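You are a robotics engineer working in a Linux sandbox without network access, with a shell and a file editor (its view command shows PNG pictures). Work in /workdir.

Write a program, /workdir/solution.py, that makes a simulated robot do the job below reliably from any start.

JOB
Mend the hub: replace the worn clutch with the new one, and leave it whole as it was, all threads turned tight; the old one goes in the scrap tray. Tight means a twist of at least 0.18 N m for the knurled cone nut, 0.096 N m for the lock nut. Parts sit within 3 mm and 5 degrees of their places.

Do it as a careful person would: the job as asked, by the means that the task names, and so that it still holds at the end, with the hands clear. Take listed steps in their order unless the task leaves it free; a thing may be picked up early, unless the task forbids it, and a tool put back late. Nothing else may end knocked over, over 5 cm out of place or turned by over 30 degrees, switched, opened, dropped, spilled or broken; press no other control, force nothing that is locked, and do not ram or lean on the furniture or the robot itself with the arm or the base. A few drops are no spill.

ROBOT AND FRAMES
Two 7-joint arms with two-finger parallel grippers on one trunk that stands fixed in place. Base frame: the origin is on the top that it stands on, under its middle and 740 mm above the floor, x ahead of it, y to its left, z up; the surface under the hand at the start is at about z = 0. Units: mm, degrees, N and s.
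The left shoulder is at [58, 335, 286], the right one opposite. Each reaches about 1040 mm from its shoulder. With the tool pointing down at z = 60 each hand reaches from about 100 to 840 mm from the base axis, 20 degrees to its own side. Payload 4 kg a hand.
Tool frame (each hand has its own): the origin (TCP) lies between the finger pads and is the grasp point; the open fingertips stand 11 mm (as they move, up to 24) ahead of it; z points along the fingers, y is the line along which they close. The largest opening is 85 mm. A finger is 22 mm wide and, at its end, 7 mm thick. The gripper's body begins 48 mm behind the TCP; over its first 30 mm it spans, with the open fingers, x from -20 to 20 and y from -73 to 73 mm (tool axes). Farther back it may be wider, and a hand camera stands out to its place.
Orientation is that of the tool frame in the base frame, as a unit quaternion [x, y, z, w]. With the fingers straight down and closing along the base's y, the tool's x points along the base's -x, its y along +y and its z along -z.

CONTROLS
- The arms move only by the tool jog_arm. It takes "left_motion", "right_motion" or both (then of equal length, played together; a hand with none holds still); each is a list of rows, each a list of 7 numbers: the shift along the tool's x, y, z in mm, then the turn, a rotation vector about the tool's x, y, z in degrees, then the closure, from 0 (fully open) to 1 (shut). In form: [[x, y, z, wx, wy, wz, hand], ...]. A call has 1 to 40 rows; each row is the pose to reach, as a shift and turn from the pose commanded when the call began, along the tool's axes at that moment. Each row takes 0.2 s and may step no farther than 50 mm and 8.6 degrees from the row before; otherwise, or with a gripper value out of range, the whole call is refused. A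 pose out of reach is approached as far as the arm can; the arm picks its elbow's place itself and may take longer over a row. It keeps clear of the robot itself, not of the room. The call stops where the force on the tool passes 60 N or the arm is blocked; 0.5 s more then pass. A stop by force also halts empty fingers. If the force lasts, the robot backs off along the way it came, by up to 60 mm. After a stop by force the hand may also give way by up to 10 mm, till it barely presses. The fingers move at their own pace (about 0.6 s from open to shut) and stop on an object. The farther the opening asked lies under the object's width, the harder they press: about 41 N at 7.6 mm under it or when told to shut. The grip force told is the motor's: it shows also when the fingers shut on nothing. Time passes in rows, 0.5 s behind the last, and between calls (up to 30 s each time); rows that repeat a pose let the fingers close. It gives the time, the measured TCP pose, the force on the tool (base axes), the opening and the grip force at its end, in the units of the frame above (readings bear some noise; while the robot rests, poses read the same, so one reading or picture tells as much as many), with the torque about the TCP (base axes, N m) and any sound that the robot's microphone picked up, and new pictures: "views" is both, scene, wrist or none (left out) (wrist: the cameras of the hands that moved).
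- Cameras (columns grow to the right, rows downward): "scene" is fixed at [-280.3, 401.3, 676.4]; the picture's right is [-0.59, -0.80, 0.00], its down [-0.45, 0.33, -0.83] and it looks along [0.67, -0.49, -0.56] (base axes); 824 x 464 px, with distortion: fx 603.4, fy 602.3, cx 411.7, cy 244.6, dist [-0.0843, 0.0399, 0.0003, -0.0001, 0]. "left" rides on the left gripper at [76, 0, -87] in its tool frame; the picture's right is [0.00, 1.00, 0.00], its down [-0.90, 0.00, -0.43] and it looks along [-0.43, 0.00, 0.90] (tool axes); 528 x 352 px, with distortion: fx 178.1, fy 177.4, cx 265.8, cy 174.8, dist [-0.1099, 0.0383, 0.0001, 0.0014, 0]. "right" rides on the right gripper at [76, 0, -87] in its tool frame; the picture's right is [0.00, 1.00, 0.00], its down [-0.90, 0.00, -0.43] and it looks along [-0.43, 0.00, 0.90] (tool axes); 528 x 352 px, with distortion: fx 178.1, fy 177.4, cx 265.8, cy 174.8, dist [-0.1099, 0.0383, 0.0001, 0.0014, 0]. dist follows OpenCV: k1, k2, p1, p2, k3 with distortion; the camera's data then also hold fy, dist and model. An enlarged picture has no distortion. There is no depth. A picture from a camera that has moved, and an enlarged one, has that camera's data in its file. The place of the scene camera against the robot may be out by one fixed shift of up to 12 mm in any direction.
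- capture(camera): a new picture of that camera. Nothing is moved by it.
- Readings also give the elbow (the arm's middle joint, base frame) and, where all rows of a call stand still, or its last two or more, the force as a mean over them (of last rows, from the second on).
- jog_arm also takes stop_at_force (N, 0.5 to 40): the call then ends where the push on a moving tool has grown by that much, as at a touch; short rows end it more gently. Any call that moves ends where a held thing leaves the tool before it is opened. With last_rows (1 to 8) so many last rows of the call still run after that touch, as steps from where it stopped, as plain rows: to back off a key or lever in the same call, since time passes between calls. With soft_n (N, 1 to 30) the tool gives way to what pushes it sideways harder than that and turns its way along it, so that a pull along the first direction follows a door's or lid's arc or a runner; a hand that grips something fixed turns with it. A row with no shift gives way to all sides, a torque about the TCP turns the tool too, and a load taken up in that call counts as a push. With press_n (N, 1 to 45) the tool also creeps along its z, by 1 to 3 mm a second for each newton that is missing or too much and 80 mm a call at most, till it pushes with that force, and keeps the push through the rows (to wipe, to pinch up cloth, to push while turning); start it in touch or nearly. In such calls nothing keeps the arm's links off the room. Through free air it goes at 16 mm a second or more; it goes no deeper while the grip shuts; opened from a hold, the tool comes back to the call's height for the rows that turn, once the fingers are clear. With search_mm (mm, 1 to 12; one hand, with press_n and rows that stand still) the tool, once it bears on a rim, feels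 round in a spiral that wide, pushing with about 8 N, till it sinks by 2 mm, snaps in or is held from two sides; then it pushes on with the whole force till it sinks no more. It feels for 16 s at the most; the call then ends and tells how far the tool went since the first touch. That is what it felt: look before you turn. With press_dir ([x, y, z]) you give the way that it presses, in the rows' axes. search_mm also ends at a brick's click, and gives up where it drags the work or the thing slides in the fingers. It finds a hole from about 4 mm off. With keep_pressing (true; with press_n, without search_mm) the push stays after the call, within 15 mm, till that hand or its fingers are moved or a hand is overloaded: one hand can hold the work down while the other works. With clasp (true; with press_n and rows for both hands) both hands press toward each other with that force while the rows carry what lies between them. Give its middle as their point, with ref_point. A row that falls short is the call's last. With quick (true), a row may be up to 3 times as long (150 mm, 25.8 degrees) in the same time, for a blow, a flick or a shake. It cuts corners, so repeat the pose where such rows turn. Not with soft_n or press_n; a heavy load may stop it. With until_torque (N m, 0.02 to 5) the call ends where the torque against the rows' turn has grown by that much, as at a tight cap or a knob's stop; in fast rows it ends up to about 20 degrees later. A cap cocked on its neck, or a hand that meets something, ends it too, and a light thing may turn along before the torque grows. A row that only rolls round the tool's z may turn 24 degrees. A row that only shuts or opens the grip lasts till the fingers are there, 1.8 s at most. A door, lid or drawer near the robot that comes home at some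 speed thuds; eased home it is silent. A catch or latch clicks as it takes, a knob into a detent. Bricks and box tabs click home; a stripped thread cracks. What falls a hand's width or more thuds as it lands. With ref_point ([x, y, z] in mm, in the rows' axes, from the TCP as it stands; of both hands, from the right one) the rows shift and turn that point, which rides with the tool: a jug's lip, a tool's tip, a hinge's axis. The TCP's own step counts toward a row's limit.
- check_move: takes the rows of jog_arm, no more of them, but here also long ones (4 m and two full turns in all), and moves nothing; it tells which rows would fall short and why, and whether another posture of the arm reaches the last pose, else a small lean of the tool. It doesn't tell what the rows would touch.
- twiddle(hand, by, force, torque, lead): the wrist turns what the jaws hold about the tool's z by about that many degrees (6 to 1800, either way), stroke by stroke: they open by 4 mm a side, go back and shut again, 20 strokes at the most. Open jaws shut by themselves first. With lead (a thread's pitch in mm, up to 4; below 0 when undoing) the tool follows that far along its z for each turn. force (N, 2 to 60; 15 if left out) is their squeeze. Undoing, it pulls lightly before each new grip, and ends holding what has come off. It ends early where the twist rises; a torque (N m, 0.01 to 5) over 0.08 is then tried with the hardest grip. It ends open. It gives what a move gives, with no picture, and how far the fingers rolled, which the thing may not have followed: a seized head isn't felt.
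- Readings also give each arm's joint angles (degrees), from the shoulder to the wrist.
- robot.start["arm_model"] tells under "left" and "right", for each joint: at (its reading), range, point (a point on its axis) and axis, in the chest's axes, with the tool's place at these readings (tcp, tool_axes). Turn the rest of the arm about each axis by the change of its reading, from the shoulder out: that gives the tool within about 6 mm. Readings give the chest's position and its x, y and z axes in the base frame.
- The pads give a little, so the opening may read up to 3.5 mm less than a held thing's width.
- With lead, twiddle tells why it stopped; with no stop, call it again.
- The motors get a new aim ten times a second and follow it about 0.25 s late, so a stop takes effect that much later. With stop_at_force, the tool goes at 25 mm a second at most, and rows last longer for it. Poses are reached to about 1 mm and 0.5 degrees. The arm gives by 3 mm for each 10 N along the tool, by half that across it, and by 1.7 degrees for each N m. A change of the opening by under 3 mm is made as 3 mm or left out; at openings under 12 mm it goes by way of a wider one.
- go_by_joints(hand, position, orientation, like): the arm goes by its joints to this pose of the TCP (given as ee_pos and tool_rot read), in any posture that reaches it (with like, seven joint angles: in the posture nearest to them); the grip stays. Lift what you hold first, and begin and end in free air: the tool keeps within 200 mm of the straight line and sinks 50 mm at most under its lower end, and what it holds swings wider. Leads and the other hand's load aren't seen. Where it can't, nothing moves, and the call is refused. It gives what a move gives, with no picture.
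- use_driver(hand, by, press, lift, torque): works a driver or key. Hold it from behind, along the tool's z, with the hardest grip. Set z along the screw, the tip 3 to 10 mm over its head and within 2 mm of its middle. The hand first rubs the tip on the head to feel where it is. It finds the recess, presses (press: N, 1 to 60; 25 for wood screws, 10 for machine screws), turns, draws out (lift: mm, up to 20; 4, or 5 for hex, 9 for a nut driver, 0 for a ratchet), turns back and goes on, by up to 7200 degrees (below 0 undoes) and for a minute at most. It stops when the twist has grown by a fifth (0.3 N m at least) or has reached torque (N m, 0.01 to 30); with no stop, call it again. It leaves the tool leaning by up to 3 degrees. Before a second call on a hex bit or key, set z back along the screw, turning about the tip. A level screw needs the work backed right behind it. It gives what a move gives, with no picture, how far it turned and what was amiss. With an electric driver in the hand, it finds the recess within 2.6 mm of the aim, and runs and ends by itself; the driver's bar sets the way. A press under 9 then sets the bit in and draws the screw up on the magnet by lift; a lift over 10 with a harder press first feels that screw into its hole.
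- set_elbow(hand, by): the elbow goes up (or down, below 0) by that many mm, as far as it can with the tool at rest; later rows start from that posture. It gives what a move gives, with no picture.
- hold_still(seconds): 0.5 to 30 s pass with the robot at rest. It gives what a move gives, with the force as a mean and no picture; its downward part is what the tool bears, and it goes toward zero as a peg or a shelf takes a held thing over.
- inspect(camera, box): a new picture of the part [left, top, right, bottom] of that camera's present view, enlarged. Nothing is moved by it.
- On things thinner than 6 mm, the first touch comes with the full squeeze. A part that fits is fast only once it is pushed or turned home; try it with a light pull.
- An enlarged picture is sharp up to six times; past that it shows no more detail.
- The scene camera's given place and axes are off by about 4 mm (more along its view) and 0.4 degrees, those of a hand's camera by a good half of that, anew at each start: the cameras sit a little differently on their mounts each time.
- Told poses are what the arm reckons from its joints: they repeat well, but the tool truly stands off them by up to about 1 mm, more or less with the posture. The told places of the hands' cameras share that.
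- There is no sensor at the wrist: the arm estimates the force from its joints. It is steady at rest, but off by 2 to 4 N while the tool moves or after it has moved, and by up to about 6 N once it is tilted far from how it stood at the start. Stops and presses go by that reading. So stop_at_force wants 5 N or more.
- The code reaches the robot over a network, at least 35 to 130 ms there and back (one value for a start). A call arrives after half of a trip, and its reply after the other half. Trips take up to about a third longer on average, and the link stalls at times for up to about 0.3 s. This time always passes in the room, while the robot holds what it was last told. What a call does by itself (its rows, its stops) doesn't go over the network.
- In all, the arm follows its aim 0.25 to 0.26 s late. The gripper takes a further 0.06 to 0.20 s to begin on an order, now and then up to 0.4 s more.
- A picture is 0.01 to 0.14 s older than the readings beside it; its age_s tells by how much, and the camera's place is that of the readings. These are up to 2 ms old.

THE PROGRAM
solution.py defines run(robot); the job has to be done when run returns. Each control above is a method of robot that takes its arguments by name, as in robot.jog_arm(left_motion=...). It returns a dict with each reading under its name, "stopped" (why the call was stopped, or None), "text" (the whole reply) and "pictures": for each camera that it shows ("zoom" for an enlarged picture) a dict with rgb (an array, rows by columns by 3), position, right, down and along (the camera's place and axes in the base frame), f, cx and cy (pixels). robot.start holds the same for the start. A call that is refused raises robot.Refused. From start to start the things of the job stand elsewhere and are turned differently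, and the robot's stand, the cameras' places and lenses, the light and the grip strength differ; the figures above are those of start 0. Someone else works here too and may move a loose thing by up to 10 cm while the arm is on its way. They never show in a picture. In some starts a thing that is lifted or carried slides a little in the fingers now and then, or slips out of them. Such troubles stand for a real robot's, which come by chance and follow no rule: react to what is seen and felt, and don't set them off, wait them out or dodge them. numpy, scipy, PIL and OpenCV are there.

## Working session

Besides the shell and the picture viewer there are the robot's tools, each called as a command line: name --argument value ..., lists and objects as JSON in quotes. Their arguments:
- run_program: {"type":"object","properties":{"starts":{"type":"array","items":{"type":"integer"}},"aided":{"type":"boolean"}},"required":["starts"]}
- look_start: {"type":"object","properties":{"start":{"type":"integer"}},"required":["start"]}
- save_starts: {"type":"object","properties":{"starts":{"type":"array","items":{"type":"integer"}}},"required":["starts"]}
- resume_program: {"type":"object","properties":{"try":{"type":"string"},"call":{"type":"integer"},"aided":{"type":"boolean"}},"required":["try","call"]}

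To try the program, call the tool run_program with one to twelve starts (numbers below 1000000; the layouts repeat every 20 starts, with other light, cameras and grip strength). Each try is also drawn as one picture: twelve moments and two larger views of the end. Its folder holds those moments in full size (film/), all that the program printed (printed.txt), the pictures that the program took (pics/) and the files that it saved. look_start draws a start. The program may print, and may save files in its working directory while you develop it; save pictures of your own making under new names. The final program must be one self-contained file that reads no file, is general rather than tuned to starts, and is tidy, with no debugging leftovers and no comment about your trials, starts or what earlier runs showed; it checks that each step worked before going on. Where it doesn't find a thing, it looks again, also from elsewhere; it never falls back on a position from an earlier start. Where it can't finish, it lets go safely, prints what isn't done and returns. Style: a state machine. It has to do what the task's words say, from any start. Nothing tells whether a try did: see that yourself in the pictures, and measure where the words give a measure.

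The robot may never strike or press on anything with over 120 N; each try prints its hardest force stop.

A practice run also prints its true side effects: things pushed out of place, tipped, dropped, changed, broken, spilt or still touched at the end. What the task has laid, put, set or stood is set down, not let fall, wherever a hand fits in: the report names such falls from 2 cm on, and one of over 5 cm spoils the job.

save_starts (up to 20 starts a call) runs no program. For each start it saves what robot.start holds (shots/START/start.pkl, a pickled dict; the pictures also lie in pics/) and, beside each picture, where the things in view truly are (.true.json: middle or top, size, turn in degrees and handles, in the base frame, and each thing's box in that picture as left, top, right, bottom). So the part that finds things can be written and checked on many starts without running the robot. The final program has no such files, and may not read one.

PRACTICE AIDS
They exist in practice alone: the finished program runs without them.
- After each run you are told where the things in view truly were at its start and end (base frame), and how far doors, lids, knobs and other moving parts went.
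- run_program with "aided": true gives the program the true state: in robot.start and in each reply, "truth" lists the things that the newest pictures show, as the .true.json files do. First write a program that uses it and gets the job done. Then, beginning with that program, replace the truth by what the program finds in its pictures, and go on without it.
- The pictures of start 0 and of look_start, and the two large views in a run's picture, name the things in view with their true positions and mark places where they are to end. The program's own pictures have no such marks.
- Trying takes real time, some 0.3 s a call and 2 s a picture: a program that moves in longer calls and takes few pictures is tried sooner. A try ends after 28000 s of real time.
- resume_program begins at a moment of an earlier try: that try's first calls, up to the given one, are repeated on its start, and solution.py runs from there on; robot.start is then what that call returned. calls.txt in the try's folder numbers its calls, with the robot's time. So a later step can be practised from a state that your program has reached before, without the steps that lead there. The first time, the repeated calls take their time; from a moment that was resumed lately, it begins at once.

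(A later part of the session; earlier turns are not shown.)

```bash
cd /workdir; cat dev/src/50_bench.py
```

```text
# ---------------------------------------------------------------- the bench: where things are, and ways among them

HOVER = 55.0
HIGH = 320.0
ANY_YAW = np.arange(0, 360, 10.0)
SURVEY = ((250, -300), (250, -80), (250, 140), (130, 50))
OUTSKIRTS = ((60, -130), (250, -500), (430, -330), (470, -80), (430, 150), (250, 300), (40, 200))


class Bench:
    """The working arm with all that is known of the things around it."""

    def __init__(self, arm):
        self.arm = arm
        self.table = Table()
        self.hub = None
        self.tray = None
        self.places = {}
        self.held = None
        self.hold = None
        self.lookouts = []
        self.goal = None
        self.shunned = []
        self.misses = []

    def on_hub(self, pose):
        return self.hub is not None and distance(pose.pos, self.hub) < 6

    def in_tray(self, place, margin=0.0):
        return np.all(np.abs(self.tray.inverse().place(place))[..., :2] < TRAY_SIZE / 2 + margin, axis=-1)

    # -- room

    def posts(self, without=()):
        """The known things as upright cylinders: (x, y, radius, top)."""
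        rims = [pose.place(points) for part, pose in self.places.items() if part not in without
                for points, _ in part.shape.rims]
        posts = [(*rim.mean(0)[:2], np.hypot(*(rim - rim.mean(0))[:, :2].T).max(), rim[:, 2].max()) for rim in rims]
        if self.tray is not None:
            posts += [(x, y, 5, TRAY_RIM) for x, y, _ in self.tray.place(TRAY_WALL)]
        if self.hub is not None and "hub" not in without:
            posts += [(*self.hub[:2], 6, AXLE_TOP), (*self.hub[:2], 20, NEW_CLUTCH.seat)]
        return posts

    def room(self, poses, width, without=(), slack=0.0):
        """For each pose of the tool, the clearance of each ball of the hand and the forearm."""
        balls = hand_balls(width)
        points = np.array([np.vstack([pose.place(balls[:, :3]), self.arm.forearm(pose)]) for pose in poses])
        return self.table.clearance(points, self.posts(without), slack) - np.append(balls[:, 3], 4 * [60])

    def is_clear(self, poses):
        """Whether the hand and its load have room at all these poses."""
        if self.held:
            load = np.array([(pose * self.hold).place(self.held.shape.corners[::7]) for pose in poses])
            if self.table.clearance(load, self.posts()).min() < 9:
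                return False
        return self.room(poses, self.arm.opening).min() > 15

    def ranked(self, groups, width, without=(), least=0.0, slack=0.0):
        """Group by group, the best of the poses that the arm reaches from above with at least that clearance."""
        arm, ranked = self.arm, []
        for poses in groups:
            costs = []
            for pose in filter(arm.reaches, poses):
                room = self.room([pose.shifted(rise * UP) for rise in (0, 40, 100)], width, without, slack)
                if room.min() >= least and not any(pose.near(other, 20, 19) for other in self.shunned):
                    strain = abs(arm.roll_of(pose) - arm.roll) / 100 + arm.strain(pose)
                    costs.append(((np.maximum(35 + slack - room, 0) ** 2).sum() / 100 + strain, pose))
            ranked += [pose for _, pose in sorted(costs, key=lambda entry: entry[0])[:24 // len(groups)]]
        return ranked

    def free_spots(self, part):
        """Bare places near the hub, in easy reach, with room for the hand on all sides; the best first."""
        table, ground = self.table, self.table.GROUND
        room = np.minimum(table.clearance(ground, self.posts()), table.clearance(ground + 120 * UP) - 30)
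        room -= part.shape.radius
        reach = np.linalg.norm(ground[..., :2] - self.arm.shoulder[:2], axis=-1)
        scores = np.minimum(room, 72) - 0.12 * (np.linalg.norm(ground - self.hub, axis=-1) + (reach - 450).clip(0))
        usable = (room > 15) & (reach > 300) & (reach < 600) & (ground[..., 0] > 100) & (np.abs(ground[..., 1]) < 340)
        for miss in self.misses:
            usable &= ~table.within(miss, 50)
        return list(table.peaks(np.where(usable & ~self.in_tray(ground), scores, -999), 60, -999))[:6]

    def takings(self, part, pose, grip, yaws, slack=0.0):
        """The ranked poses in which the open hand can take a loose part by that grip, at a yaw from these groups."""
        tools = [[above(part.shape.floor(pose), grip.tool(pose, yaw), grip.width) for yaw in group] for group in yaws]
        return self.ranked(tools, grip.opening, [part], -slack / 8, slack)

    def can_stand_up(self, part, pose):
        """Whether a part that is let go at this pose stands, or can be taken in a way that helps it up."""
        return pose.tilt < 30 or any(self.takings(part, pose, grip, [yaws]) for grip, yaws in part.ways_to_take(pose)[:2])

    # -- ways

    def route(self, goal):
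        """The corners of a way up, across at the lowest level that is clear, and down."""
        arm = self.arm
        lowest = max(arm.aim.pos[2], goal.pos[2])
        for level in np.arange(lowest, max(lowest + 1, 440), 20):
            start, end = (arm.raised(pose, level) for pose in (arm.aim, goal))
            if self.is_clear([start] + arm.way(start, end, 15)):
                break
        return [start, end, goal]

    def travel(self, goal):
        arm = self.arm
        for corner in self.route(goal):
            if not corner.near(arm.aim, 0.2, 0.1):
                for pose in arm.way(arm.aim, corner, 600, 120):
                    arm.go(pose, stride=30 if self.held else 45)
                    arm.raise_elbow()

    def straighten(self, toward):
        """Rise, and go by the joints into a posture with the elbow straight up, high over a pose."""
        arm, level = self.arm, HIGH + (60 if self.held else 0)
        if arm.aim.pos[2] < level - 15:
            arm.move(arm.raised(Pose(arm.aim.pos, pointing_down(yaw_of(arm.aim.rot))), level))
        if arm.aim.pos[2] < level - 15:
            raise Trouble("the arm can't rise")
        reach = np.clip(distance(toward.pos, arm.shoulder), 330, 540)
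        goal = arm.over(arm.shoulder + reach * heading(arm.azimuth(toward.pos)), level,
                        np.clip(arm.roll_of(toward), -125, 125))
        with suppress(arm.robot.Refused):
            arm.swing(goal, arm.joints(goal))

    def approach(self, ranked, height):
        """Go that high over the first of the ranked poses that the arm can really take, and give it."""
        if not ranked:
            return None
        for afresh in [True] if self.arm.askew and not self.held else [False, True]:
            if afresh:
                self.straighten(ranked[0])
            for pose in ranked:
                if self.arm.can_pass(self.route(pose.shifted(height * UP)) + [pose]):
                    self.goal = pose
                    self.travel(pose.shifted(height * UP))
                    return pose
        return None

    def placings(self, spot, lean):
        """The tool's poses with that lean at which the held part rests on a spot."""
        rots = [pointing_down(yaw, lean) for yaw in ANY_YAW]
        tools = [self.held.shape.resting(spot, rot @ self.hold.rot) * self.hold.inverse() for rot in rots]
        return [above(spot[2], tool, self.arm.width) for tool in tools]

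    # -- looking

    def look_from(self, place, height):
        """Put the camera over a place, with the TCP at that height or more; tells whether it got there."""
        rots = [pointing_down(yaw, 12) for yaw in ANY_YAW[::2]]
        groups = [[Pose(at(place - rot @ CAMERA, height + rise), rot) for rot in rots] for rise in (0, 50, 100, 150)]
        return self.try_for(self.ranked(groups, self.arm.opening, least=10))

    def try_for(self, ranked):
        """Go to one of these poses to look; it does no harm to fall short in free air."""
        try:
            return self.approach(ranked, 0) is not None
        except Trouble:
            if self.arm.reading["stopped"]:
                raise
            return False

    def map_here(self, before=None):
        """Add a picture to the map of the table, with the known things in it marked."""
        view = self.arm.capture()
        for part, pose in self.places.items():
            view.cover(pose.place(part.shape.middle + 1.15 * (part.shape.corners - part.shape.middle)))
        if before is not None and self.hub is not None:
            for part in (SHELL, SPROCKET, LOCK_NUT):
                view.cover(at(self.hub, part.seat) + part.shape.corners)
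        self.table.add(view, before)
        return view

    def sweeps(self, near=None):
        """Look ever more widely; after each round, give the number of its first view."""
        views = self.table.views
        if near is None:
            yield 0
        self.arm.fingers(FULL_OPENING)
        first = len(views)
        for pose, before in self.lookouts:
            if self.try_for([pose]):
                self.map_here(before)
        yield first
        around = SURVEY if near is None else [near + 110 * heading(angle) for angle in (0, 90, 180, 270)]
        for places in (around, OUTSKIRTS):
            first = len(views)
            for place in places:
                if self.look_from(at(place, 0), 300):
                    self.map_here()
            yield first

    def odd_spots(self, part, since, moved):
        """Places where the views agree on a thing of about the part's size that isn't known."""
        table, ground, shape = self.table, self.table.GROUND, part.shape
        height = min(shape.height, 45) * 0.7
        odd = table.evidence("odd", height, since)
        if moved:
            odd *= 1 - 0.65 * ndimage.maximum_filter(table.evidence("odd", height, until=2 + len(SURVEY)), 3)
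        scores = ndimage.gaussian_filter(odd, shape.radius / 22)
        ring = cv2.morphologyEx(np.pad(disc((shape.size + 14) / table.CELL), 1), cv2.MORPH_GRADIENT, disc(1))
        scores -= 0.7 * ndimage.percentile_filter(odd, 75, footprint=ring)
        known = [(x, y, radius, 60) for x, y, radius, _ in self.posts()]
        scores *= (table.clearance(ground + 55 * UP, known) > 4) & table.within(self.hub, 700)
        return list(table.peaks(scores, 45, 0.12))

    def blinds(self, part, pose):
        """What hides a part that sits on the hub."""
        if not self.on_hub(pose):
            return []
        over = [(other.shape, upright(pose.pos, other.seat, where.spin))
                for other, where in self.places.items() if self.on_hub(where) and other.seat > part.seat]
        return over + [(AXLE, upright(pose.pos))]

    def fit_part(self, view, part, guesses, reach, rise, tilt=0.01, tries=1):
        """A part's best pose within `reach` of the guesses, about `rise` of their height and `tilt` of their tilt."""
        shape, blinds = part.shape, self.blinds(part, guesses[0])
        spread = [2, 2, rise, tilt, tilt, 4 if shape.sides or not guesses[0].on_end else 0.01]
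        fits = [refine(view, shape, pose, spread, blinds) for pose in search(view, shape, guesses, reach, blinds)[:tries]]
        return refine(view, shape, max(fits, key=BY_MATCH)[0], spread, blinds)

    def sight(self, part, guess, reach, rise=1.0):
        """Look for a part near a guessed pose; gives its pose and how well it matches."""
        view = self.arm.zoom(guess.place(part.shape.middle), part.shape.size + reach + 5)
        return self.fit_part(view, part, spins(part.shape, guess), reach, rise, 0.01 if guess.on_end else 3)

    def fits_at(self, view, part, place, fallen):
        """The best fits of a part near a place: upright or, if it may have fallen, however it can rest or lean."""
        shape = part.shape

        def fit(tilts, give):
            step = 12 if give > 1 or shape.size < 30 else 5
            ways = [(way, tilt) for tilt in tilts for way in ([0] if tilt % 180 == 0 else range(0, 360, step))]
            poses = [spun for way, tilt in ways for spun in spins(shape, Pose(0 * UP, turn(way * UP) @ turn([0, tilt, 0])))]
            guesses = [shape.resting(place, pose.rot) for pose in poses]
            return self.fit_part(view, part, guesses, shape.reach, self.unevenness(place) + give / 3, give, tries=4)

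        fits = [fit([tilt], 0.01) for tilt in (part.tilts if fallen else [0])]
        if fallen and max(match for _, match in fits) < SURE_MATCH:
            pose, match = fit([20, 40, 60, 120, 140, 160], 6)
            fits.append((pose, match - 0.06))
        return fits

    def belief(self, view, part, pose):
        """How much a fit counts: less if it is partly out of view or on paint, nothing if it is on another part."""
        colours, corners, middle = Colours(view), pose.place(part.shape.corners), pose.place(part.shape.middle)
        others = [where.place(other.shape.middle) for other, where in self.places.items() if other is not part]
        painted = view.read(colours.red | colours.blue, 0.75 * corners + 0.25 * middle).mean()
        return view.shows(corners).mean() * (1 - painted / 2) * all(np.linalg.norm(middle - each) > 15 for each in others)

    def identify(self, part, place, fallen):
        """Look for a part near a place; gives its pose and how well it matches."""
        view = self.arm.zoom(place + part.shape.middle, part.shape.size + part.shape.reach + 3)
        fits = self.fits_at(view, part, place, fallen)
        if fallen and place[2] == 0 and distance(place, self.hub) < 100:
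            fits += self.fits_at(view, part, at(place, BRAKE_ARM_TOP), fallen)
        return max(((pose, match * self.belief(view, part, pose)) for pose, match in fits), key=BY_MATCH)

    def examine(self, part, place, fallen):
        """Identify a part from right above a place. A doubtful match has to come up anew from a second side."""
        height, middle = place[2] + part.shape.height + 130, part.shape.middle
        if not self.look_from(place, height):
            return None, 0.0
        pose, match = self.identify(part, place, fallen)
        place = at(pose.place(middle), place[2])
        sides = (place + 70 * heading(self.arm.azimuth(place) + way) for way in (180, 90, 270, 0))
        if 0.8 * FAIR_MATCH < match < SURE_MATCH and any(self.look_from(side, height) for side in sides):
            other, again = self.identify(part, place, fallen)
            agreed = np.linalg.norm(other.place(middle) - pose.place(middle)) < 12
            pose = pose if agreed and match > again else other
            match = (match + again) / 2 if agreed else again - 0.1
        return pose, match - 0.1 * sum(distance(pose.pos, miss) < 15 for miss in self.misses)

    def hunches(self, part, near):
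        """Round by round, the places where a part may be."""
        if near is not None and distance(near, self.hub) > 40:
            yield [self.ground(near)]
        for count, since in enumerate(self.sweeps(near)):
            places = [self.ground(spot) for spot in self.odd_spots(part, since, moved=near is not None)[:6]]
            if count == 0 and part in NUTS and SPROCKET in self.places:
                ledge = self.places[SPROCKET].place(SPROCKET_LEDGE * UP)
                places += [ledge + 22 * heading(way) for way in (0, 120, 240)]
            yield places

    def find(self, part, near):
        """A part's pose, or None. The longer the search has gone on, the poorer a match will do."""
        best, enough = (None, 0.0), 0.38
        for count, places in enumerate(self.hunches(part, near), 1):
            for place in places:
                best = max(best, self.examine(part, place, fallen=near is not None), key=BY_MATCH)
                if best[1] > enough:
                    break
            if best[1] > enough - 0.04 * count:
                break
        return best[0] if best[1] > FAIR_MATCH else None

    def ground(self, place):
        """The point of the table, or of the tray's floor, under a place."""
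        return at(place, TRAY_FLOOR if self.in_tray(place) else 0)

    def unevenness(self, place):
        """How unsure the height of the ground is: near the hub a part may lie on its plate."""
        return 3.0 if distance(place, self.hub) < 80 else 0.3

    def sight_held(self):
        """Look how the held part sits in the fingers; if it has slid, note that and tell by how far."""
        arm, shape = self.arm, self.held.shape
        view = arm.zoom((arm.aim * self.hold).place(shape.middle), 1.3 * shape.size + 9)
        tool, grasp = arm.pose, Pose(np.array([0, 0, fingertip(arm.width) - 8]), np.eye(3))

        def best_of(pitches, drops, reach):
            slides = [tool * grasp.varied([0, 0, 0, 0, pitch, 0]) * grasp.inverse() for pitch in pitches]
            guesses = [(slide * self.hold).shifted(-drop * UP) for slide in slides for drop in drops]
            spread = [2, 0.5, 2, 0.5, 3, 3 if shape.sides else 0.01]
            return refine(view, shape, search(view, shape, guesses, reach)[0], spread, axes=tool.rot)

        pose, match = best_of([0], [0], 7)
        if match < SURE_MATCH:
            slid = best_of(np.arange(-24, 25, 8), np.arange(-4, 0.2 * shape.height + 7, 4), 12)
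            pose, match = slid if slid[1] > match + 0.03 else (pose, match)
        hold, ends = tool.inverse() * pose, [0 * UP, shape.height * UP]
        slide = np.linalg.norm(hold.place(ends) - self.hold.place(ends), axis=1).max()
        if match < FAIR_MATCH or slide < 2:
            return 0.0
        self.hold = hold
        return slide

    def height_on_axle(self, part, spin, heights):
        """How high a part on the axle stands, near one of these heights; the camera sees it from aside."""
        view, axle = self.arm.zoom(at(self.hub, max(heights)), 40), [(AXLE, upright(self.hub))]
        guesses = [upright(self.hub, height, spin) for height in heights]
        fits = [refine(view, part.shape, guess, [0.3, 0.3, 1.5, 0.01, 0.01, 4], axle) for guess in guesses]
        return max(fits, key=BY_MATCH)[0].pos[2]

    def sight_tray(self, near):
        """Lay the tray's outline over the red near a place, and note its pose; tells whether it is there."""
        view, line = self.arm.capture(), np.arange(-220, 221, 2.5)
        if self.held:
            view.cover((self.arm.pose * self.hold).place(self.held.shape.corners))
        plane = at(near, TRAY_RIM) + np.stack(np.meshgrid(line, line, [0.0], indexing="ij"), -1)[:, :, 0]
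        red = view.read((2.0 * Colours(view).red - 1) * (view.covered == 0), plane)
        patch = plane[52:-52, 52:-52] - at(near, TRAY_RIM)
        best = least = 0.25
        for spin in range(0, 180, 5):
            outline = np.all(np.abs(patch @ turn(spin * UP))[..., :2] <= TRAY_SIZE / 2, axis=-1)
            share = cv2.filter2D(red, -1, outline.astype(np.float32), borderType=cv2.BORDER_CONSTANT) / outline.sum()
            if share.max() > best:
                best, self.tray = share.max(), upright(plane[np.unravel_index(share.argmax(), share.shape)], 0, spin)
        return best > least

    def note_hub(self, place, plate):
        """Put the hub in the map. Its brake arm shines like the wood, but lies nearly along the plate."""
        table, self.hub = self.table, at(place, 0)
        way = min(range(0, 180, 2), key=lambda way: np.percentile(np.abs((plate - self.hub) @ heading(way + 90)), 90))
        brake_arm = [table.within(self.hub + k * heading(way + BRAKE_ARM_SKEW), 18 + abs(k) / 9) for k in range(-90, 91, 15)]
        table.bound(table.within(self.hub, 85), highest=20)
        table.bound(np.any(brake_arm, axis=0), lowest=BRAKE_ARM_TOP + 5)

    def calibrate(self, sights):
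        """From the same parts seen at several turns of the wrist: the hub's axis and the camera's true seat."""
        def misses(numbers):
            mount = upright((0, 0)).varied(numbers[:6])
            rows = [numbers[:6] / [2, 2, 3, 0.25, 0.25, 0.25]]
            for view, part, pose in sights:
                mark = 0.7 * part.shape.height
                seen = view.pose.inverse().place(pose.place(mark * UP))
                miss = (view.told * mount).inverse().place(at(numbers[6:], part.seat + mark)) - seen
                depth = miss @ unit(seen)
                rows += [(miss - depth * unit(seen)) / 0.3, [depth * part.shape.radius / 25]]
            return np.concatenate(rows)

        result = least_squares(misses, [0] * 6 + list(sights[-1][2].pos[:2]), loss="soft_l1")
        agreed = np.sqrt(np.mean(result.fun ** 2)) < 2
        if agreed:
            self.arm.mount, self.hub = upright((0, 0)).varied(result.x[:6]), at(result.x[6:], 0)
        return agreed
```

```bash
cd /workdir; cat dev/src/60_job.py; cat dev/build.sh
```

```text
# ---------------------------------------------------------------- the job

MOST_STEPS, MOST_TROUBLES = 250, 20


class Job:
    """The state machine. Each state does one step, checks it, and gives the next state."""

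    def __init__(self, robot):
        self.robot = robot
        self.arm = Arm(robot, "right")
        self.bench = Bench(self.arm)
        self.surveyed = False
        self.stack = [WORN_CLUTCH, SHELL, SPROCKET, CONE_NUT, LOCK_NUT]
        self.undone = {nut: 0.0 for nut in NUTS}
        self.tight = set(NUTS)
        self.missing = {NEW_CLUTCH: None}
        self.first_spins = {}
        self.last_yaws = {}
        self.regrip = False
        self.misfit = False

    def run(self):
        state, steps, troubles = self.next_step, 0, 0
        while state:
            steps += 1
            try:
                state = state() if steps < MOST_STEPS and troubles < MOST_TROUBLES else self.give_up()
            except (Trouble, self.robot.Refused) as trouble:
                print(f"{state.__name__}: {trouble}")
                troubles += 1
                state = self.recover

    @property
    def scrapped(self):
        pose = self.bench.places.get(WORN_CLUTCH)
        return pose is not None and self.bench.in_tray(pose.place(WORN_CLUTCH.shape.middle))

    @property
    def strays(self):
        """Loose parts that have come to lie on another part or close to the axle."""
        return [part for part, pose in self.bench.places.items() if part not in self.stack
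                and (part.shape.floor(pose) > 15 or distance(pose.pos, self.bench.hub) < part.shape.size + 32)]

    @property
    def wanted(self):
        """The part that is to go to its place next."""
        if not self.scrapped:
            return WORN_CLUTCH
        return MENDED[len(self.stack)] if len(self.stack) < len(MENDED) else None

    def next_step(self):
        bench, top = self.bench, self.stack[-1] if self.stack else None
        if not self.surveyed:
            return self.survey
        if self.arm.mount is None:
            return self.find_hub
        if bench.tray is None:
            return self.find_tray
        if bench.held is WORN_CLUTCH:
            return self.scrap
        if bench.held:
            fit = not self.regrip and bench.held.grip.matches(bench.hold)
            return self.put_on if fit and bench.held is self.wanted else self.set_down
        if self.missing:
            return self.search_for
        if self.strays:
            return self.pick_up
        if WORN_CLUTCH in self.stack or self.misfit:
            return self.unscrew if top in NUTS and self.undone[top] <= THREAD else self.take_off
        if top in NUTS and top not in self.tight:
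            return self.screw_on
        return self.pick_up if self.wanted else self.check

    # -- finding things

    def survey(self):
        """Put the left arm out of the way and map the table."""
        arm, bench, table = self.arm, self.bench, self.bench.table
        left = Arm(self.robot, "left")
        if not table.views:
            for each in (left, arm):
                table.add(each.view(each.lens))
            left.move(Pose(at(left.aim.pos, 460), left.aim.rot))
        left.swing(left.over(left.shoulder + 400 * heading(60), 460, -140), [-60, 10, 0, 80, 0, 90, 140])
        arm.go(Pose(at(arm.aim.pos, 430), arm.aim.rot))
        bench.lookouts = []
        for place in SURVEY:
            rot = pointing_down(min(180, arm.azimuth(at(place, 0)) + 145) if place[0] > 200 else 90, 12)
            arm.move(Pose(at(at(place, 0) - rot @ CAMERA, 430), rot))
            bench.lookouts.append((arm.aim, bench.map_here()))
        self.surveyed = True
        return self.next_step

    def find_hub(self):
        """The hub is a black sprocket high over a blue plate."""
        arm, bench, table = self.arm, self.bench, self.bench.table
        for _ in bench.sweeps():
            blue = table.evidence("blue", 10)
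            scores = (ndimage.uniform_filter(table.evidence("black", 117), 7)
                      * np.minimum(ndimage.uniform_filter(blue, 13) / 0.04, 1))
            for place in list(table.peaks(scores, 70, 0.12))[:3]:
                plate = table.GROUND[(blue > 0.25) & table.within(place, 95)]
                if len(plate) < 3 or not arm.reaches(arm.over(place, HIGH, -120)):
                    continue
                bench.straighten(arm.over(place, HIGH, -120))
                table.add(arm.capture())
                pose, match = bench.sight(SPROCKET, upright(place, SPROCKET.seat), 35)
                if match > FAIR_MATCH:
                    bench.note_hub(pose.pos, plate)
                    bench.places = {part: upright(pose.pos, part.seat) for part in self.stack}
                    return self.measure_hub
        return self.stop("the hub isn't in sight")

    def measure_hub(self):
        arm, bench = self.arm, self.bench
        sights = []
        for height, roll in ((270, -120), (195, -120), (195, 0), (195, 120)):
            arm.spin(arm.roll - roll)
            arm.go(arm.over(bench.hub, height, roll))
            view = arm.zoom(at(bench.hub, 125), 48)
            for part in (LOCK_NUT, SPROCKET):
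                pose, match = bench.fit_part(view, part, spins(part.shape, bench.places[part]), 9, rise=2)
                if match > GOOD_MATCH:
                    sights.append((view, part, pose))
                    bench.places[part] = pose
        if len(sights) < 6 or not bench.calibrate(sights):
            raise Trouble("the hub can't be measured")
        self.first_spins = {part: pose.spin for part, pose in bench.places.items()}
        bench.places = {part: upright(bench.hub, part.seat, self.first_spins[part]) for part in self.stack}
        return self.next_step

    def find_tray(self):
        bench, table = self.bench, self.bench.table
        for since in bench.sweeps():
            red = table.evidence("red", 14, since)
            for place in list(table.peaks(ndimage.uniform_filter(red, 9), 120, 0.2))[:3]:
                if bench.look_from(place, 300) and bench.sight_tray(place):
                    table.bound(ndimage.binary_dilation(red > 0.3, iterations=2) & table.within(place, 110), highest=0)
                    return self.next_step
        return self.stop("the scrap tray isn't in sight")

    def search_for(self):
        """Find a part whose place isn't known: near where it was last, or anywhere on the table."""
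        bench, table = self.bench, self.bench.table
        part, last = next(iter(self.missing.items()))
        pose = bench.find(part, last and last.place(part.shape.middle))
        if pose is None:
            return self.stop(f"the {part.name} isn't in sight")
        # A nut's ends look alike, so it is taken to point the way that it did last.
        if part in NUTS and pose.axis @ last.axis < -0.15:
            pose = part.shape.flipped(pose)
        corners = pose.place(part.shape.corners)
        blob = table.within(corners.mean(axis=0), part.shape.size + 12) & (table.heights < corners[:, 2].max() + 45)
        table.bound(blob, highest=0)
        bench.places[part] = pose
        del self.missing[part]
        return self.next_step

    # -- handling

    def resting(self, part):
        """A part's pose on the hub; a nut stands as high as it is undone."""
        known = self.bench.places.get(part)
        rise = np.clip(self.undone.get(part, 0), 0, THREAD) / 360 * PITCH
        return upright(self.bench.hub, part.seat + rise, known.spin if known else 0)

    def lose(self, part, last):
        self.bench.places.pop(part, None)
        self.missing[part] = last

    def close_on(self, part, pose, width):
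        """Shut the fingers on a part at `pose`."""
        arm, bench = self.arm, self.bench
        arm.fingers(width - 10)
        if abs(arm.width - width) > 2.5:
            if not bench.on_hub(pose):
                bench.misses.append(pose.pos)
                self.lose(part, pose)
            raise Trouble(f"the fingers missed the {part.name}")
        hold = arm.pose.inverse() * pose
        bench.hold = hold.shifted([0, -hold.place(part.shape.middle)[1], 0])
        bench.held, arm.loaded = part, True
        bench.places.pop(part, None)
        self.missing.pop(part, None)
        if part in self.stack:
            self.stack.remove(part)

    def let_go(self, pose, back=0.0):
        """Open the fingers on a part that is now at `pose`; draw the hand that far back, and up."""
        arm, bench = self.arm, self.bench
        part, bench.held, arm.loaded, self.regrip = bench.held, None, False, False
        bench.places[part], self.last_yaws[part] = pose, yaw_of(arm.aim.rot)
        if bench.on_hub(pose):
            self.stack.append(part)
        arm.fingers(part.opening)
        if back:
            arm.go(arm.aim.shifted(-back * arm.aim.axis), stride=15)
        arm.go(arm.aim.shifted((self.over_the_axle(part) if bench.on_hub(pose) else HOVER) * UP), stride=25)

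    def lift(self, height, force):
        """Lift the held part until it is all over that height; tells whether it came freely."""
        arm, bench = self.arm, self.bench
        lowest = (arm.aim * bench.hold).place(bench.held.shape.corners)[:, 2].min()
        return lowest > height or arm.feel(arm.aim.shifted((height - lowest) * UP), force)

    def lower(self, goal, beyond=3.5, stride=5.0):
        """Bring the held part down to `goal` until it bears; gives how far above that it stopped."""
        self.arm.feel(goal.shifted(-beyond * UP), 9, stride)
        return self.arm.pose.pos[2] - goal.pos[2]

    def put_down(self, place):
        """Lower the held part, which hangs over a place, let go of it and see how it has come to rest."""
        arm, bench, part = self.arm, self.bench, self.bench.held
        pose = part.shape.resting(place, arm.aim.rot @ bench.hold.rot)
        if self.lower(above(place[2], pose * bench.hold.inverse(), arm.width)) > 12:
            bench.misses.append(place)
            raise Trouble(f"the {part.name} met something on its way down")
        self.let_go(pose, back=45 if arm.aim.axis[2] > -0.6 else 0)
        if pose.tilt < 30:
            bench.places[part], match = bench.sight(part, upright(place, place[2], pose.spin), 12, rise=0.3)
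            if match > GOOD_MATCH:
                return
        self.lose(part, pose)

    def over_the_axle(self, part):
        """How far over its grip on the hub the open hand is clear of the axle."""
        return AXLE_TOP + 20 - part.seat if part.grip.lean else HOVER - 10

    def reach_for(self, part, yaws):
        """Bring the open fingers round a part on the hub, at a yaw from these groups; gives the part's pose."""
        arm, bench, grip, pose = self.arm, self.bench, part.grip, self.resting(part)
        arm.fingers(part.opening)
        tools = [[grip.tool(pose, yaw) for yaw in group] for group in yaws]
        goal = bench.approach(bench.ranked(tools, part.opening, ["hub", *self.stack], slack=5), self.over_the_axle(part))
        if goal is None:
            raise Trouble(f"the hand can't get at the {part.name}")
        seen, match = bench.sight(part, pose, 3)
        if match < FAIR_MATCH:
            raise Trouble(f"the {part.name} isn't on the hub")
        pose, yaw = upright(pose.pos, pose.pos[2], seen.spin), yaw_of(goal.rot)
        arm.settle(grip.tool(pose, yaw + (wrap(pose.spin + 90 - yaw, 60) if part is LOCK_NUT else 0)))
        return pose

    def reach_for_nut(self, nut, way):
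        """Reach for a nut with the wrist wound back; gives a stroke that way, in whole flats, that it has room for."""
        arm = self.arm
        self.reach_for(nut, [[arm.azimuth(self.bench.hub) + way * roll] for roll in range(120, 0, -20)])
        return way * min((ROLL_RANGE + way * arm.roll) // 60, 4) * 60

    def stroke(self, nut, angle, squeeze):
        """Grip a nut and turn it along its thread; then open and turn back."""
        angles = np.linspace(0, angle, int(abs(angle) / 23.9) + 2)
        rows = [((0, 0, PITCH * a / 360), (0, 0, a), nut.grip.width - squeeze) for a in angles]
        rows += [(rows[-1][0], (0, 0, a), nut.grip.width + 10) for a in angles[::-1]]
        if not self.arm.jog(rows):
            raise Trouble(f"the {nut.name} doesn't turn: {self.arm.reading['stopped'] or 'no room'}")

    def tighten(self, nut, angle, squeeze):
        """Turn a nut on in small steps; tells whether it stopped so firmly that it forced the fingers apart."""
        arm, widths = self.arm, []
        arm.fingers(nut.grip.width - squeeze)
        if not arm.holds:
            raise Trouble(f"the fingers missed the {nut.name}")
        while len(widths) < angle / 10:
            arm.jog([((0, 0, 0), (0, 0, 10), arm.opening)] * 2)
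            widths.append(arm.width)
            if widths[-1] > min(widths) + 0.5:
                return True
        arm.fingers(nut.grip.width + 10)
        arm.spin(-angle)
        return False

    # -- the steps

    def unscrew(self):
        nut = self.stack[-1]
        stroke = self.reach_for_nut(nut, -1)
        self.tight.discard(nut)
        while self.undone[nut] <= THREAD:
            self.stroke(nut, stroke, 9)
            self.undone[nut] -= stroke
        self.arm.go(self.arm.aim.shifted(self.over_the_axle(nut) * UP))
        return self.next_step

    def take_off(self, part=None):
        part = part or self.stack[-1]
        pose = self.reach_for(part, [ANY_YAW])
        self.close_on(part, pose, part.grip.width)
        self.misfit = False
        if self.lift(AXLE_TOP + 14, 20 if part in NUTS else 35):
            return self.next_step
        if part in NUTS:
            self.undone[part] = THREAD - 360
        self.lower(part.grip.tool(pose, yaw_of(self.arm.aim.rot)))
        self.let_go(pose)
        raise Trouble(f"the {part.name} doesn't come off")

    def retake(self):
        """A part that slipped near the axle may have fallen back on it."""
        return self.take_off(list(self.missing)[-1])

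    def set_down(self):
        """Put the held part on the table, as nearly upright as the hand can lean.

        If it has to lie, it is best taken up again with its top toward the shoulder.
        """
        bench, part = self.bench, self.bench.held
        for lean, anyhow, spot in product(part.leans_to_rest(bench.hold), (False, True), bench.free_spots(part)):
            groups, outward = [[], [], []], heading(self.arm.azimuth(spot))
            for tool in bench.placings(spot, lean):
                pose = tool * bench.hold
                if anyhow or bench.can_stand_up(part, pose):
                    groups[np.searchsorted([-0.5, 0.2], pose.axis @ outward) if 30 < pose.tilt < 150 else 0].append(tool)
            if bench.approach(bench.ranked([group for group in groups if group], part.opening, least=5), 30):
                if bench.sight_held() < 8:
                    self.put_down(spot)
                return self.next_step
        raise Trouble(f"there is no place for the {part.name}")

    def scrap(self):
        """Put the worn clutch in the tray. It rights itself, so the hand needn't lean as far as it holds it."""
        bench = self.bench
        if bench.look_from(bench.tray.pos, 230) and not bench.sight_tray(bench.tray.pos):
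            bench.tray = None
            return self.next_step
        floor = at(bench.tray.pos, TRAY_FLOOR)
        tools = [bench.placings(floor, share * WORN_CLUTCH.leans_to_rest(bench.hold)[0]) for share in (0.35, 0, 1)]
        if not bench.approach(bench.ranked(tools, WORN_CLUTCH.opening, least=-3, slack=5), 45):
            raise Trouble("the hand can't get to the scrap tray")
        bench.sight_held()
        self.put_down(floor)
        return self.next_step

    def hover_over(self, part, pose):
        """Bring the open hand over a part on the table; gives the pose and the width at which to grip it."""
        arm, bench = self.arm, self.bench
        for slack, (grip, yaws) in product((0, 10, 25, 45), part.ways_to_take(pose)):
            groups = [yaws]
            if part in (SHELL, SPROCKET) and grip is part.grip and part in self.last_yaws:
                groups.insert(0, [self.last_yaws[part]])
            ranked = bench.takings(part, pose, grip, groups, slack)
            if ranked:
                arm.fingers(grip.opening)
            goal = bench.approach(ranked, HOVER)
            if goal is not None:
                return goal, grip.width
            bench.shunned += ranked
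        bench.shunned.clear()
        return None, None

    def pick_up(self, part=None):
        arm, bench, part = self.arm, self.bench, part or next(iter(self.strays), self.wanted)
        guess = bench.places[part]
        goal, width = self.hover_over(part, guess)
        if goal is None:
            return self.make_room(part)
        pose, match = bench.sight(part, guess, 14, bench.unevenness(guess.pos))
        if match < FAIR_MATCH:
            self.lose(part, guess)
            return self.next_step
        bench.places[part] = pose
        goal = pose * guess.inverse() * goal
        if not arm.feel(goal.shifted(25 * UP), 12):
            raise Trouble("the hand met something")
        arm.settle(goal.shifted(25 * UP))
        if not arm.feel(goal, 12) and arm.pose.pos[2] > goal.pos[2] + 3:
            raise Trouble("the fingers met something")
        arm.rest()
        self.close_on(part, pose, width)
        self.lift(part.shape.floor(pose) + 25, 20)
        return self.next_step

    def make_room(self, part):
        """Take away the nearest loose part that may keep the hand from the wanted one."""
        places = self.bench.places
        gaps = {other: distance(pose.pos, places[part].pos) - other.shape.size
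                for other, pose in places.items() if other is not part and other not in self.stack}
        if part is not self.wanted or min(gaps.values(), default=np.inf) > 90:
            raise Trouble(f"the hand can't get at the {part.name}")
        return self.pick_up(min(gaps, key=gaps.get))

    def put_on(self):
        arm, bench, part = self.arm, self.bench, self.bench.held
        seat = self.resting(part)
        over = (AXLE_TOP + 4 - seat.pos[2]) * UP
        tools = [upright(seat.pos, seat.pos[2], self.first_spins.get(part, 0) + spin) * bench.hold.inverse()
                 for spin in range(0, 360, 10)]
        groups = [tools[:1], tools[1:]] if part in (SHELL, SPROCKET) else [tools]
        self.regrip = True
        goal = bench.approach(bench.ranked(groups, part.opening, ["hub", *self.stack], slack=5), over[2] + 10)
        if goal is None:
            raise Trouble(f"the hand can't get the {part.name} to the hub")
        seat = goal * bench.hold
        bench.sight_held()
        if not part.grip.matches(bench.hold):
            return self.set_down
        goal = seat * bench.hold.inverse()
        arm.settle(goal.shifted(over))
        if not arm.feel(goal.shifted(over - 9 * UP), 6, stride=1.5):
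            arm.find_hole()
            goal = Pose(at(arm.aim.pos, goal.pos[2]), arm.aim.rot)
        short = self.lower(goal, beyond=8, stride=1.5) if part in NUTS else self.lower(goal)
        if short > 3:
            raise Trouble(f"the {part.name} stops {short:.0f} mm over its seat")
        if part in NUTS and bench.height_on_axle(part, seat.spin, (part.seat, seat.pos[2])) < part.seat + 3 and short < -2:
            bench.hold = part.shape.flipped(bench.hold)
            raise Trouble(f"the {part.name} slides past its thread, so it is upside down")
        self.let_go(seat)
        if bench.sight(part, seat, 3)[1] < FAIR_MATCH:
            self.stack.pop()
            self.lose(part, seat)
            return self.retake
        return self.next_step

    def screw_on(self):
        arm, bench, nut = self.arm, self.bench, self.stack[-1]
        squeeze = 6 if nut is LOCK_NUT else 9
        self.undone[nut] = min(self.undone[nut], THREAD)
        stroke = self.reach_for_nut(nut, 1)
        while self.undone[nut] > 100:
            angle = min(stroke, self.undone[nut] - 60)
            self.undone[nut] -= angle
            self.stroke(nut, angle, squeeze)
        if not any(self.tighten(nut, stroke, squeeze) for _ in range(6)):
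            self.misfit = True
            raise Trouble(f"the {nut.name} doesn't get tight")
        self.tight.add(nut)
        self.undone[nut] = 0.0
        bench.places[nut] = self.resting(nut)
        arm.fingers(nut.opening)
        arm.go(arm.aim.shifted(self.over_the_axle(nut) * UP))
        return self.next_step

    def check(self):
        """The lock nut shows by its height that all under it is seated; the worn clutch has to be in the tray."""
        arm, bench = self.arm, self.bench
        overhead = [Pose(at(bench.hub, 205), pointing_down(yaw)) for yaw in ANY_YAW]
        bench.approach(bench.ranked([overhead], arm.opening), 0)
        pose, match = bench.sight(LOCK_NUT, self.resting(LOCK_NUT), 3, rise=3)
        if match < GOOD_MATCH or abs(pose.pos[2] - LOCK_NUT.seat) > 3:
            raise Trouble("the lock nut isn't on its seat")
        place = bench.places[WORN_CLUTCH].place(WORN_CLUTCH.shape.middle)
        if bench.look_from(place, 190):
            if bench.identify(WORN_CLUTCH, bench.ground(place), fallen=True)[1] < FAIR_MATCH:
                self.lose(WORN_CLUTCH, bench.places[WORN_CLUTCH])
            if not bench.sight_tray(place):
                bench.tray = None
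        if bench.tray is None or not self.scrapped:
            return self.next_step
        self.withdraw()
        print("The hub is mended and the worn clutch is in the scrap tray.")
        return None

    # -- troubles

    def recover(self):
        """Get the hand clear, and note a part that is gone from the fingers or a pose that failed."""
        arm, bench = self.arm, self.bench
        arm.rest()
        slipped = bench.held and not arm.holds
        if slipped:
            self.lose(bench.held, arm.pose * bench.hold)
            bench.held, arm.loaded, self.regrip = None, False, False
        elif bench.goal is not None:
            bench.shunned.append(bench.goal)
        bench.goal = None
        if bench.held:
            self.lift(AXLE_TOP + 14 if distance(arm.aim.pos, bench.hub) < 40 else 40, 35)
        else:
            if slipped or arm.holds:
                arm.fingers(arm.width + 36)
            arm.move(Pose(at(arm.aim.pos, max(arm.aim.pos[2], 210)), arm.aim.rot), stride=20)
        if slipped and distance(arm.aim.pos, bench.hub) < 120:
            return self.retake
        return self.next_step

    def withdraw(self):
        arm = self.arm
        arm.move(Pose(at(arm.aim.pos, max(arm.aim.pos[2], HIGH)), arm.aim.rot), stride=25)

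    def stop(self, reason):
        print(f"Can't go on: {reason}.")
        return self.give_up

    def give_up(self):
        """Put down what is held, get the hand clear and tell what is left to do."""
        arm, bench = self.arm, self.bench
        with suppress(Trouble, self.robot.Refused):
            self.recover()
            if bench.held:
                self.set_down()
        with suppress(Trouble, self.robot.Refused):
            if bench.held:
                arm.loaded = False
                arm.feel(Pose(at(arm.aim.pos, 25), arm.aim.rot), 9)
                arm.fingers(arm.width + 14)
            self.withdraw()
        left = [] if bench.tray is not None and self.scrapped else ["the worn clutch isn't in the scrap tray"]
        left += [f"the {part.name} isn't on the hub" for part in MENDED if part not in self.stack]
        left += [f"the {nut.name} isn't tight" for nut in NUTS if nut in self.stack and nut not in self.tight]
        print("Not done:", "; ".join(left or ["the last check of the hub failed"]))
        return None


def run(robot):
    Job(robot).run()
#!/bin/bash
# build.sh            -> clean solution.py ; build.sh dev ["python to set _CFG"] -> with hooks
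cd /workdir; cat dev/src/*.py > solution.py
[ "$1" = dev ] && python3 - "$2" >> solution.py <<'P'
import sys; print(open('dev/hooks.py').read().replace('#CFG', sys.argv[1]))
P
python3 -c "import ast;ast.parse(open('solution.py').read())"; python3 -m pyflakes solution.py 2>/dev/null; wc -l solution.py
```

View /workdir/pics/a.png

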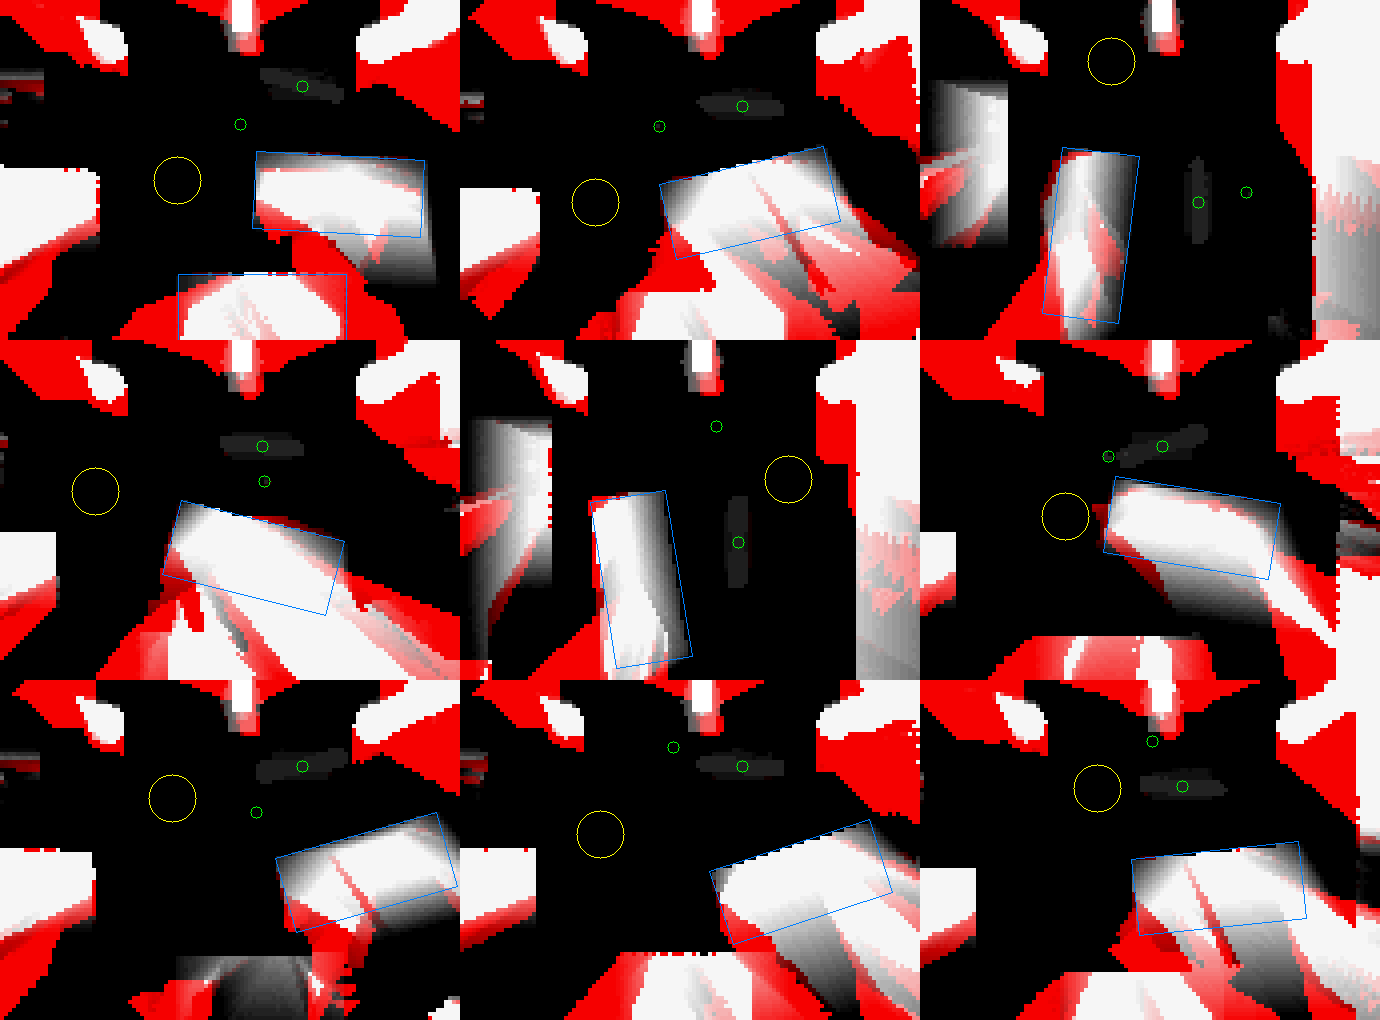

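```bash
cd /workdir; cp -r dev/src dev/src_v6; cat dev/hooks.py; cat dev/ed.py; cat dev/sum2.sh
```

```text
# ======== DEV HOOKS (not in the final program)
import pickle as _pk, traceback as _tb, random as _rd
np.set_printoptions(precision=1, suppress=True, linewidth=200)
_LOG = open('log.txt', 'a'); _REC = []; _G = {'n': 0, 'truth': {}, 't': 0, 'drops': {}}
_NAMES = {'lock nut': 'lock nut', 'cone nut': 'knurled cone nut', 'sprocket': 'sprocket driver', 'shell': 'hub shell', 'new clutch': 'clutch', 'worn clutch': 'worn clutch'}
_CFG = dict(drop=0.0, per_part=2, parts=tuple(_NAMES))
#CFG
def _log(*a): print(*a, file=_LOG, flush=True)
def _truths(r):
    T = {}
    for cam in ('scene', 'right'): r.capture(camera=cam); T.update(_G['truth'])
    return T
class _Robot:
    def __init__(s, r): s.r = r; s.start = r.start; s.Refused = r.Refused
    def __getattr__(s, name):
        f = getattr(s.r, name)
        def call(**kw):
            _G['n'] += 1
            job = _G.get('job'); rows = kw.get('right_motion')
            if name == 'jog_arm' and rows and job.bench.held and job.bench.held.name in _CFG['parts'] and job.bench.held.grip.matches(job.bench.hold):
                part = job.bench.held; step = job.arm.aim.rot @ rows[-1][:3]
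                if np.hypot(*step[:2]) > 60 and _G['drops'].get(part, 0) < _CFG['per_part'] and _rd.random() < _CFG['drop']:
                    _G['drops'][part] = _G['drops'].get(part, 0) + 1
                    k = _rd.randrange(len(rows)); rows = [list(r) for r in (rows + rows[-1:] * 3)[:k + 3]]
                    for r in rows[k:]: r[6] = max(0, 1 - (job.arm.width + 22) / 85)
                    kw['right_motion'] = rows; _log('  INJECT drop', part.name, k)
            try: r = f(**kw)
            except s.Refused as e: _log(f"  #{_G['n']} REFUSED {name}", str(e)[:200]); _G['n'] -= 1; raise
            _G['t'] = r.get('t', _G['t'])
            if name in ('inspect', 'capture'):
                _G['truth'] = {t['name']: t for t in r.get('truth', []) if 'centre' in t}
                for p in r['pictures'].values(): p['call'] = _G['n']
            elif name == 'check_move':
                if 'every row' not in r['text']: _log(f"  #{_G['n']} check", r['text'][27:130])
            elif name != 'hold_still':
                h = 'left' if 'left_motion' in kw or kw.get('hand') == 'left' else 'right'
                ex = [l for l in r['text'].split('\n') if not l.startswith(('left', 'right', 'chest', 't:'))]
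                R = Rotation.from_quat(r[h + '_tool_rot']).as_matrix(); q = r[h + '_joint angles']
                _log(f"  #{_G['n']} {name[:3]}{len(kw.get(h + '_motion', []))} t={r['t']:.0f} p={np.array(r[h + '_ee_pos'])} yaw={yaw_of(R):.0f} ln={np.degrees(np.arctan2(R[2, 0], -R[2, 2])):.1f} F={np.array(r[h + '_force']).round().astype(int)} w={r[h + '_width']} g={r[h + '_grip_force']:.0f} q3567={[round(q[i]) for i in (2, 4, 5, 6)]} ez={r[h + '_elbow'][2]:.0f}", ' | '.join(ex).replace('(right hand)', '').replace('the force on the tool changed by as much as was asked; the commanded pose now lies on the row', 'TOUCH ').replace("'s line, as far along as the tool got", '')[:400])
            return r
        return call
_vi = View.__init__
def _view_init(s, picture, mount=None): _vi(s, picture, mount); s.call = picture.get('call')
View.__init__ = _view_init
_refine = refine
def refine(view, shape, guess, spread, blinds=(), axes=np.eye(3)):
    pose, match = _refine(view, shape, guess, spread, blinds, axes)
    part = next((p for p in (*MENDED, WORN_CLUTCH) if p.shape is shape), None)
    if part:
        t = _G['truth'].get(_NAMES[part.name]); b = _G['job'].bench; mid = pose.place(shape.middle)
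        kind = 'held' if b.held is part else 'hub' if b.on_hub(pose) else 'table'
        ex = ''
        if kind == 'held':
            h = b.arm.pose.inverse(); m0 = b.hold.place(shape.middle); ex = f"seen-hold={h.place(mid) - m0} pitch={rotvec_of((h * pose).rot @ b.hold.rot.T)[1]:.1f}"
            if t: ex += f" true-hold={h.place(t['centre']) - m0}"
        _log(f"   #{view.call} SEE {part.name} {kind} m={match:.2f} {mid} tilt={pose.tilt:.0f} az={pose.spin if pose.on_end else bearing(pose.axis):.0f}", f"err={mid - t['centre']} ttilt={t.get('tilt')} tyaw={t.get('yaw')}" if t else '', ex)
        _REC.append(dict(call=view.call, part=part.name, kind=kind, pos=pose.pos, rot=pose.rot, match=match, truth=t, truths=dict(_G['truth']), cam=(view.pose.pos, view.pose.rot), covered=np.packbits(view.covered), tool=(b.arm.pose.pos, b.arm.pose.rot), width=b.arm.width, hub=b.hub, hold=(b.hold.pos, b.hold.rot) if b.held else None, state=_G.get('state')))
    return pose, match
_st = Bench.sight_tray
def _sight_tray(s, near):
    ok = _st(s, near); t = _G['truth'].get('scrap tray')
    _log(f"   TRAY {ok} {s.tray and s.tray.pos}", f"err={s.tray.pos[:2] - t['centre'][:2]}" if t and ok else ''); return ok
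Bench.sight_tray = _sight_tray
_cal = Bench.calibrate
def _calibrate(s, sights):
    r = _cal(s, sights); _log('   CAL', r, s.hub, r and (s.arm.mount.pos, rotvec_of(s.arm.mount.rot) * 10)); return r
Bench.calibrate = _calibrate
_odd = Bench.odd_spots
def _odd_spots(s, part, since, moved):
    r = _odd(s, part, since, moved); _log('   ODD', part.name, since, [p[:2].astype(int).tolist() for p in r[:8]])
    _pk.dump(dict(views=[(v.call, v.pose.pos, v.pose.rot, np.packbits(v.covered), getattr(v, 'ref', None)) for v, _ in s.table.views], since=since, moved=moved, part=part.name, hub=s.hub, bounds=(s.table.lowest, s.table.highest), tray=(s.tray.pos, s.tray.rot), places={p.name: (q.pos, q.rot) for p, q in s.places.items()}, truth=_G.get('lost')), open(f"odd{_G['n']}.pkl", 'wb'))
    return r
Bench.odd_spots = _odd_spots
_add = Table.add
def _table_add(s, view, before=None):
    view.ref = next((k for k, (v, _) in enumerate(s.views) if v is before), None); _add(s, view, before)
Table.add = _table_add
_app = Bench.approach
def _approach(s, ranked, height):
    r = _app(s, ranked, height)
    if ranked: _log(f"   APPROACH n={len(ranked)} got={next((k for k, p in enumerate(ranked) if p is r), None)}")
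    return r
Bench.approach = _approach
def _wrap(name):
    f = getattr(Job, name)
    def g(s, *a, **k):
        _G['state'] = name
        _log(f"STATE {name} #{_G['n']} t={_G['t']:.0f} stack={len(s.stack)} held={s.bench.held.name if s.bench.held else None}")
        if name == 'search_for' and 'truth' in s.robot.start and s.stack and len(s.missing) and next(iter(s.missing.values())) is not None or name == 'search_for' and 'truth' in s.robot.start and not s.stack:
            part = next(iter(s.missing)); s.robot.hold_still(seconds=1.0); t = _G['lost'] = _truths(s.robot).get(_NAMES[part.name])
            _log('  LOST', part.name, 'near', s.missing[part].pos, 'truth', t and (t['centre'], t['tilt'], t['yaw']))
        try: return f(s, *a, **k)
        except (Trouble, s.robot.Refused) as e:
            _log('TROUBLE', name, e)
            if 'truth' in s.robot.start and 'left the fingers' not in str(e):
                T = _truths(s.robot)
                _log('  TRUTH', '; '.join(f"{k} {np.array(T[v]['centre'])} {T[v].get('tilt')}" for k, v in _NAMES.items() if v in T))
            raise
        finally: _pk.dump(_REC, open('rec.pkl', 'wb'))
    g.__name__ = name; setattr(Job, name, g)
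for _n in 'survey find_hub measure_hub find_tray unscrew take_off set_down scrap pick_up put_on screw_on recover search_for check give_up'.split():
    _wrap(_n)
if _CFG['drop']: MOST_STEPS, MOST_TROUBLES = 300, 30
def run(robot):
    _rd.seed(int(np.asarray(robot.start['pictures']['scene']['rgb']).sum()))
    job = _G['job'] = Job(_Robot(robot))
    try: job.run()
    except Exception as e:
        _log(_tb.format_exc()); print('EXC', _G.get('state'), repr(e)[:200])
_print = print
def print(*a, **k):
    if k or str(a[0]).startswith(('The hub', 'Not done', 'EXC', "Can't")): _print(*a, **k)
def edit(p,*pairs):
    p='/workdir/dev/src/'+p if '/' not in p else p
    s=open(p).read()
    for a,b in pairs:
        assert s.count(a)==1,(p,a,s.count(a))
        s=s.replace(a,b)
    open(p,'w').write(s)
def between(p,start,end,new):
    p='/workdir/dev/src/'+p if '/' not in p else p
    s=open(p).read(); assert s.count(start)==1,(start,s.count(start)); i=s.index(start); j=s.index(end,i+len(start))
    open(p,'w').write(s[:i]+new+s[j:])
#!/bin/bash
# one line per loss: truth, what the search gave, and what followed
for r in "$@"; do dev/sum.sh $r | python3 -c "
import sys,re
L=sys.stdin.read().split('\n'); print(L[0]); last=None;n=0
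for l in L[1:]:
    l=re.sub(r'near \[.*?\] truth ','',l); l=re.sub(r'\.0\b','',l); l=re.sub(r'#\d+ (?=\w+#)',' ',l)
    l=re.sub(r'^survey.*?(?=\w+#\d+ [\[!])','',l); l=l.replace('LOST ','').replace('isn\'t on the hub','not@hub')
    key=re.sub(r'[\d.-]+','',l)
    if key==last: n+=1; continue
    if n: print('   (x%d more)'%n); n=0
    last=key; print(l[:${W:-330}])
"; done
```

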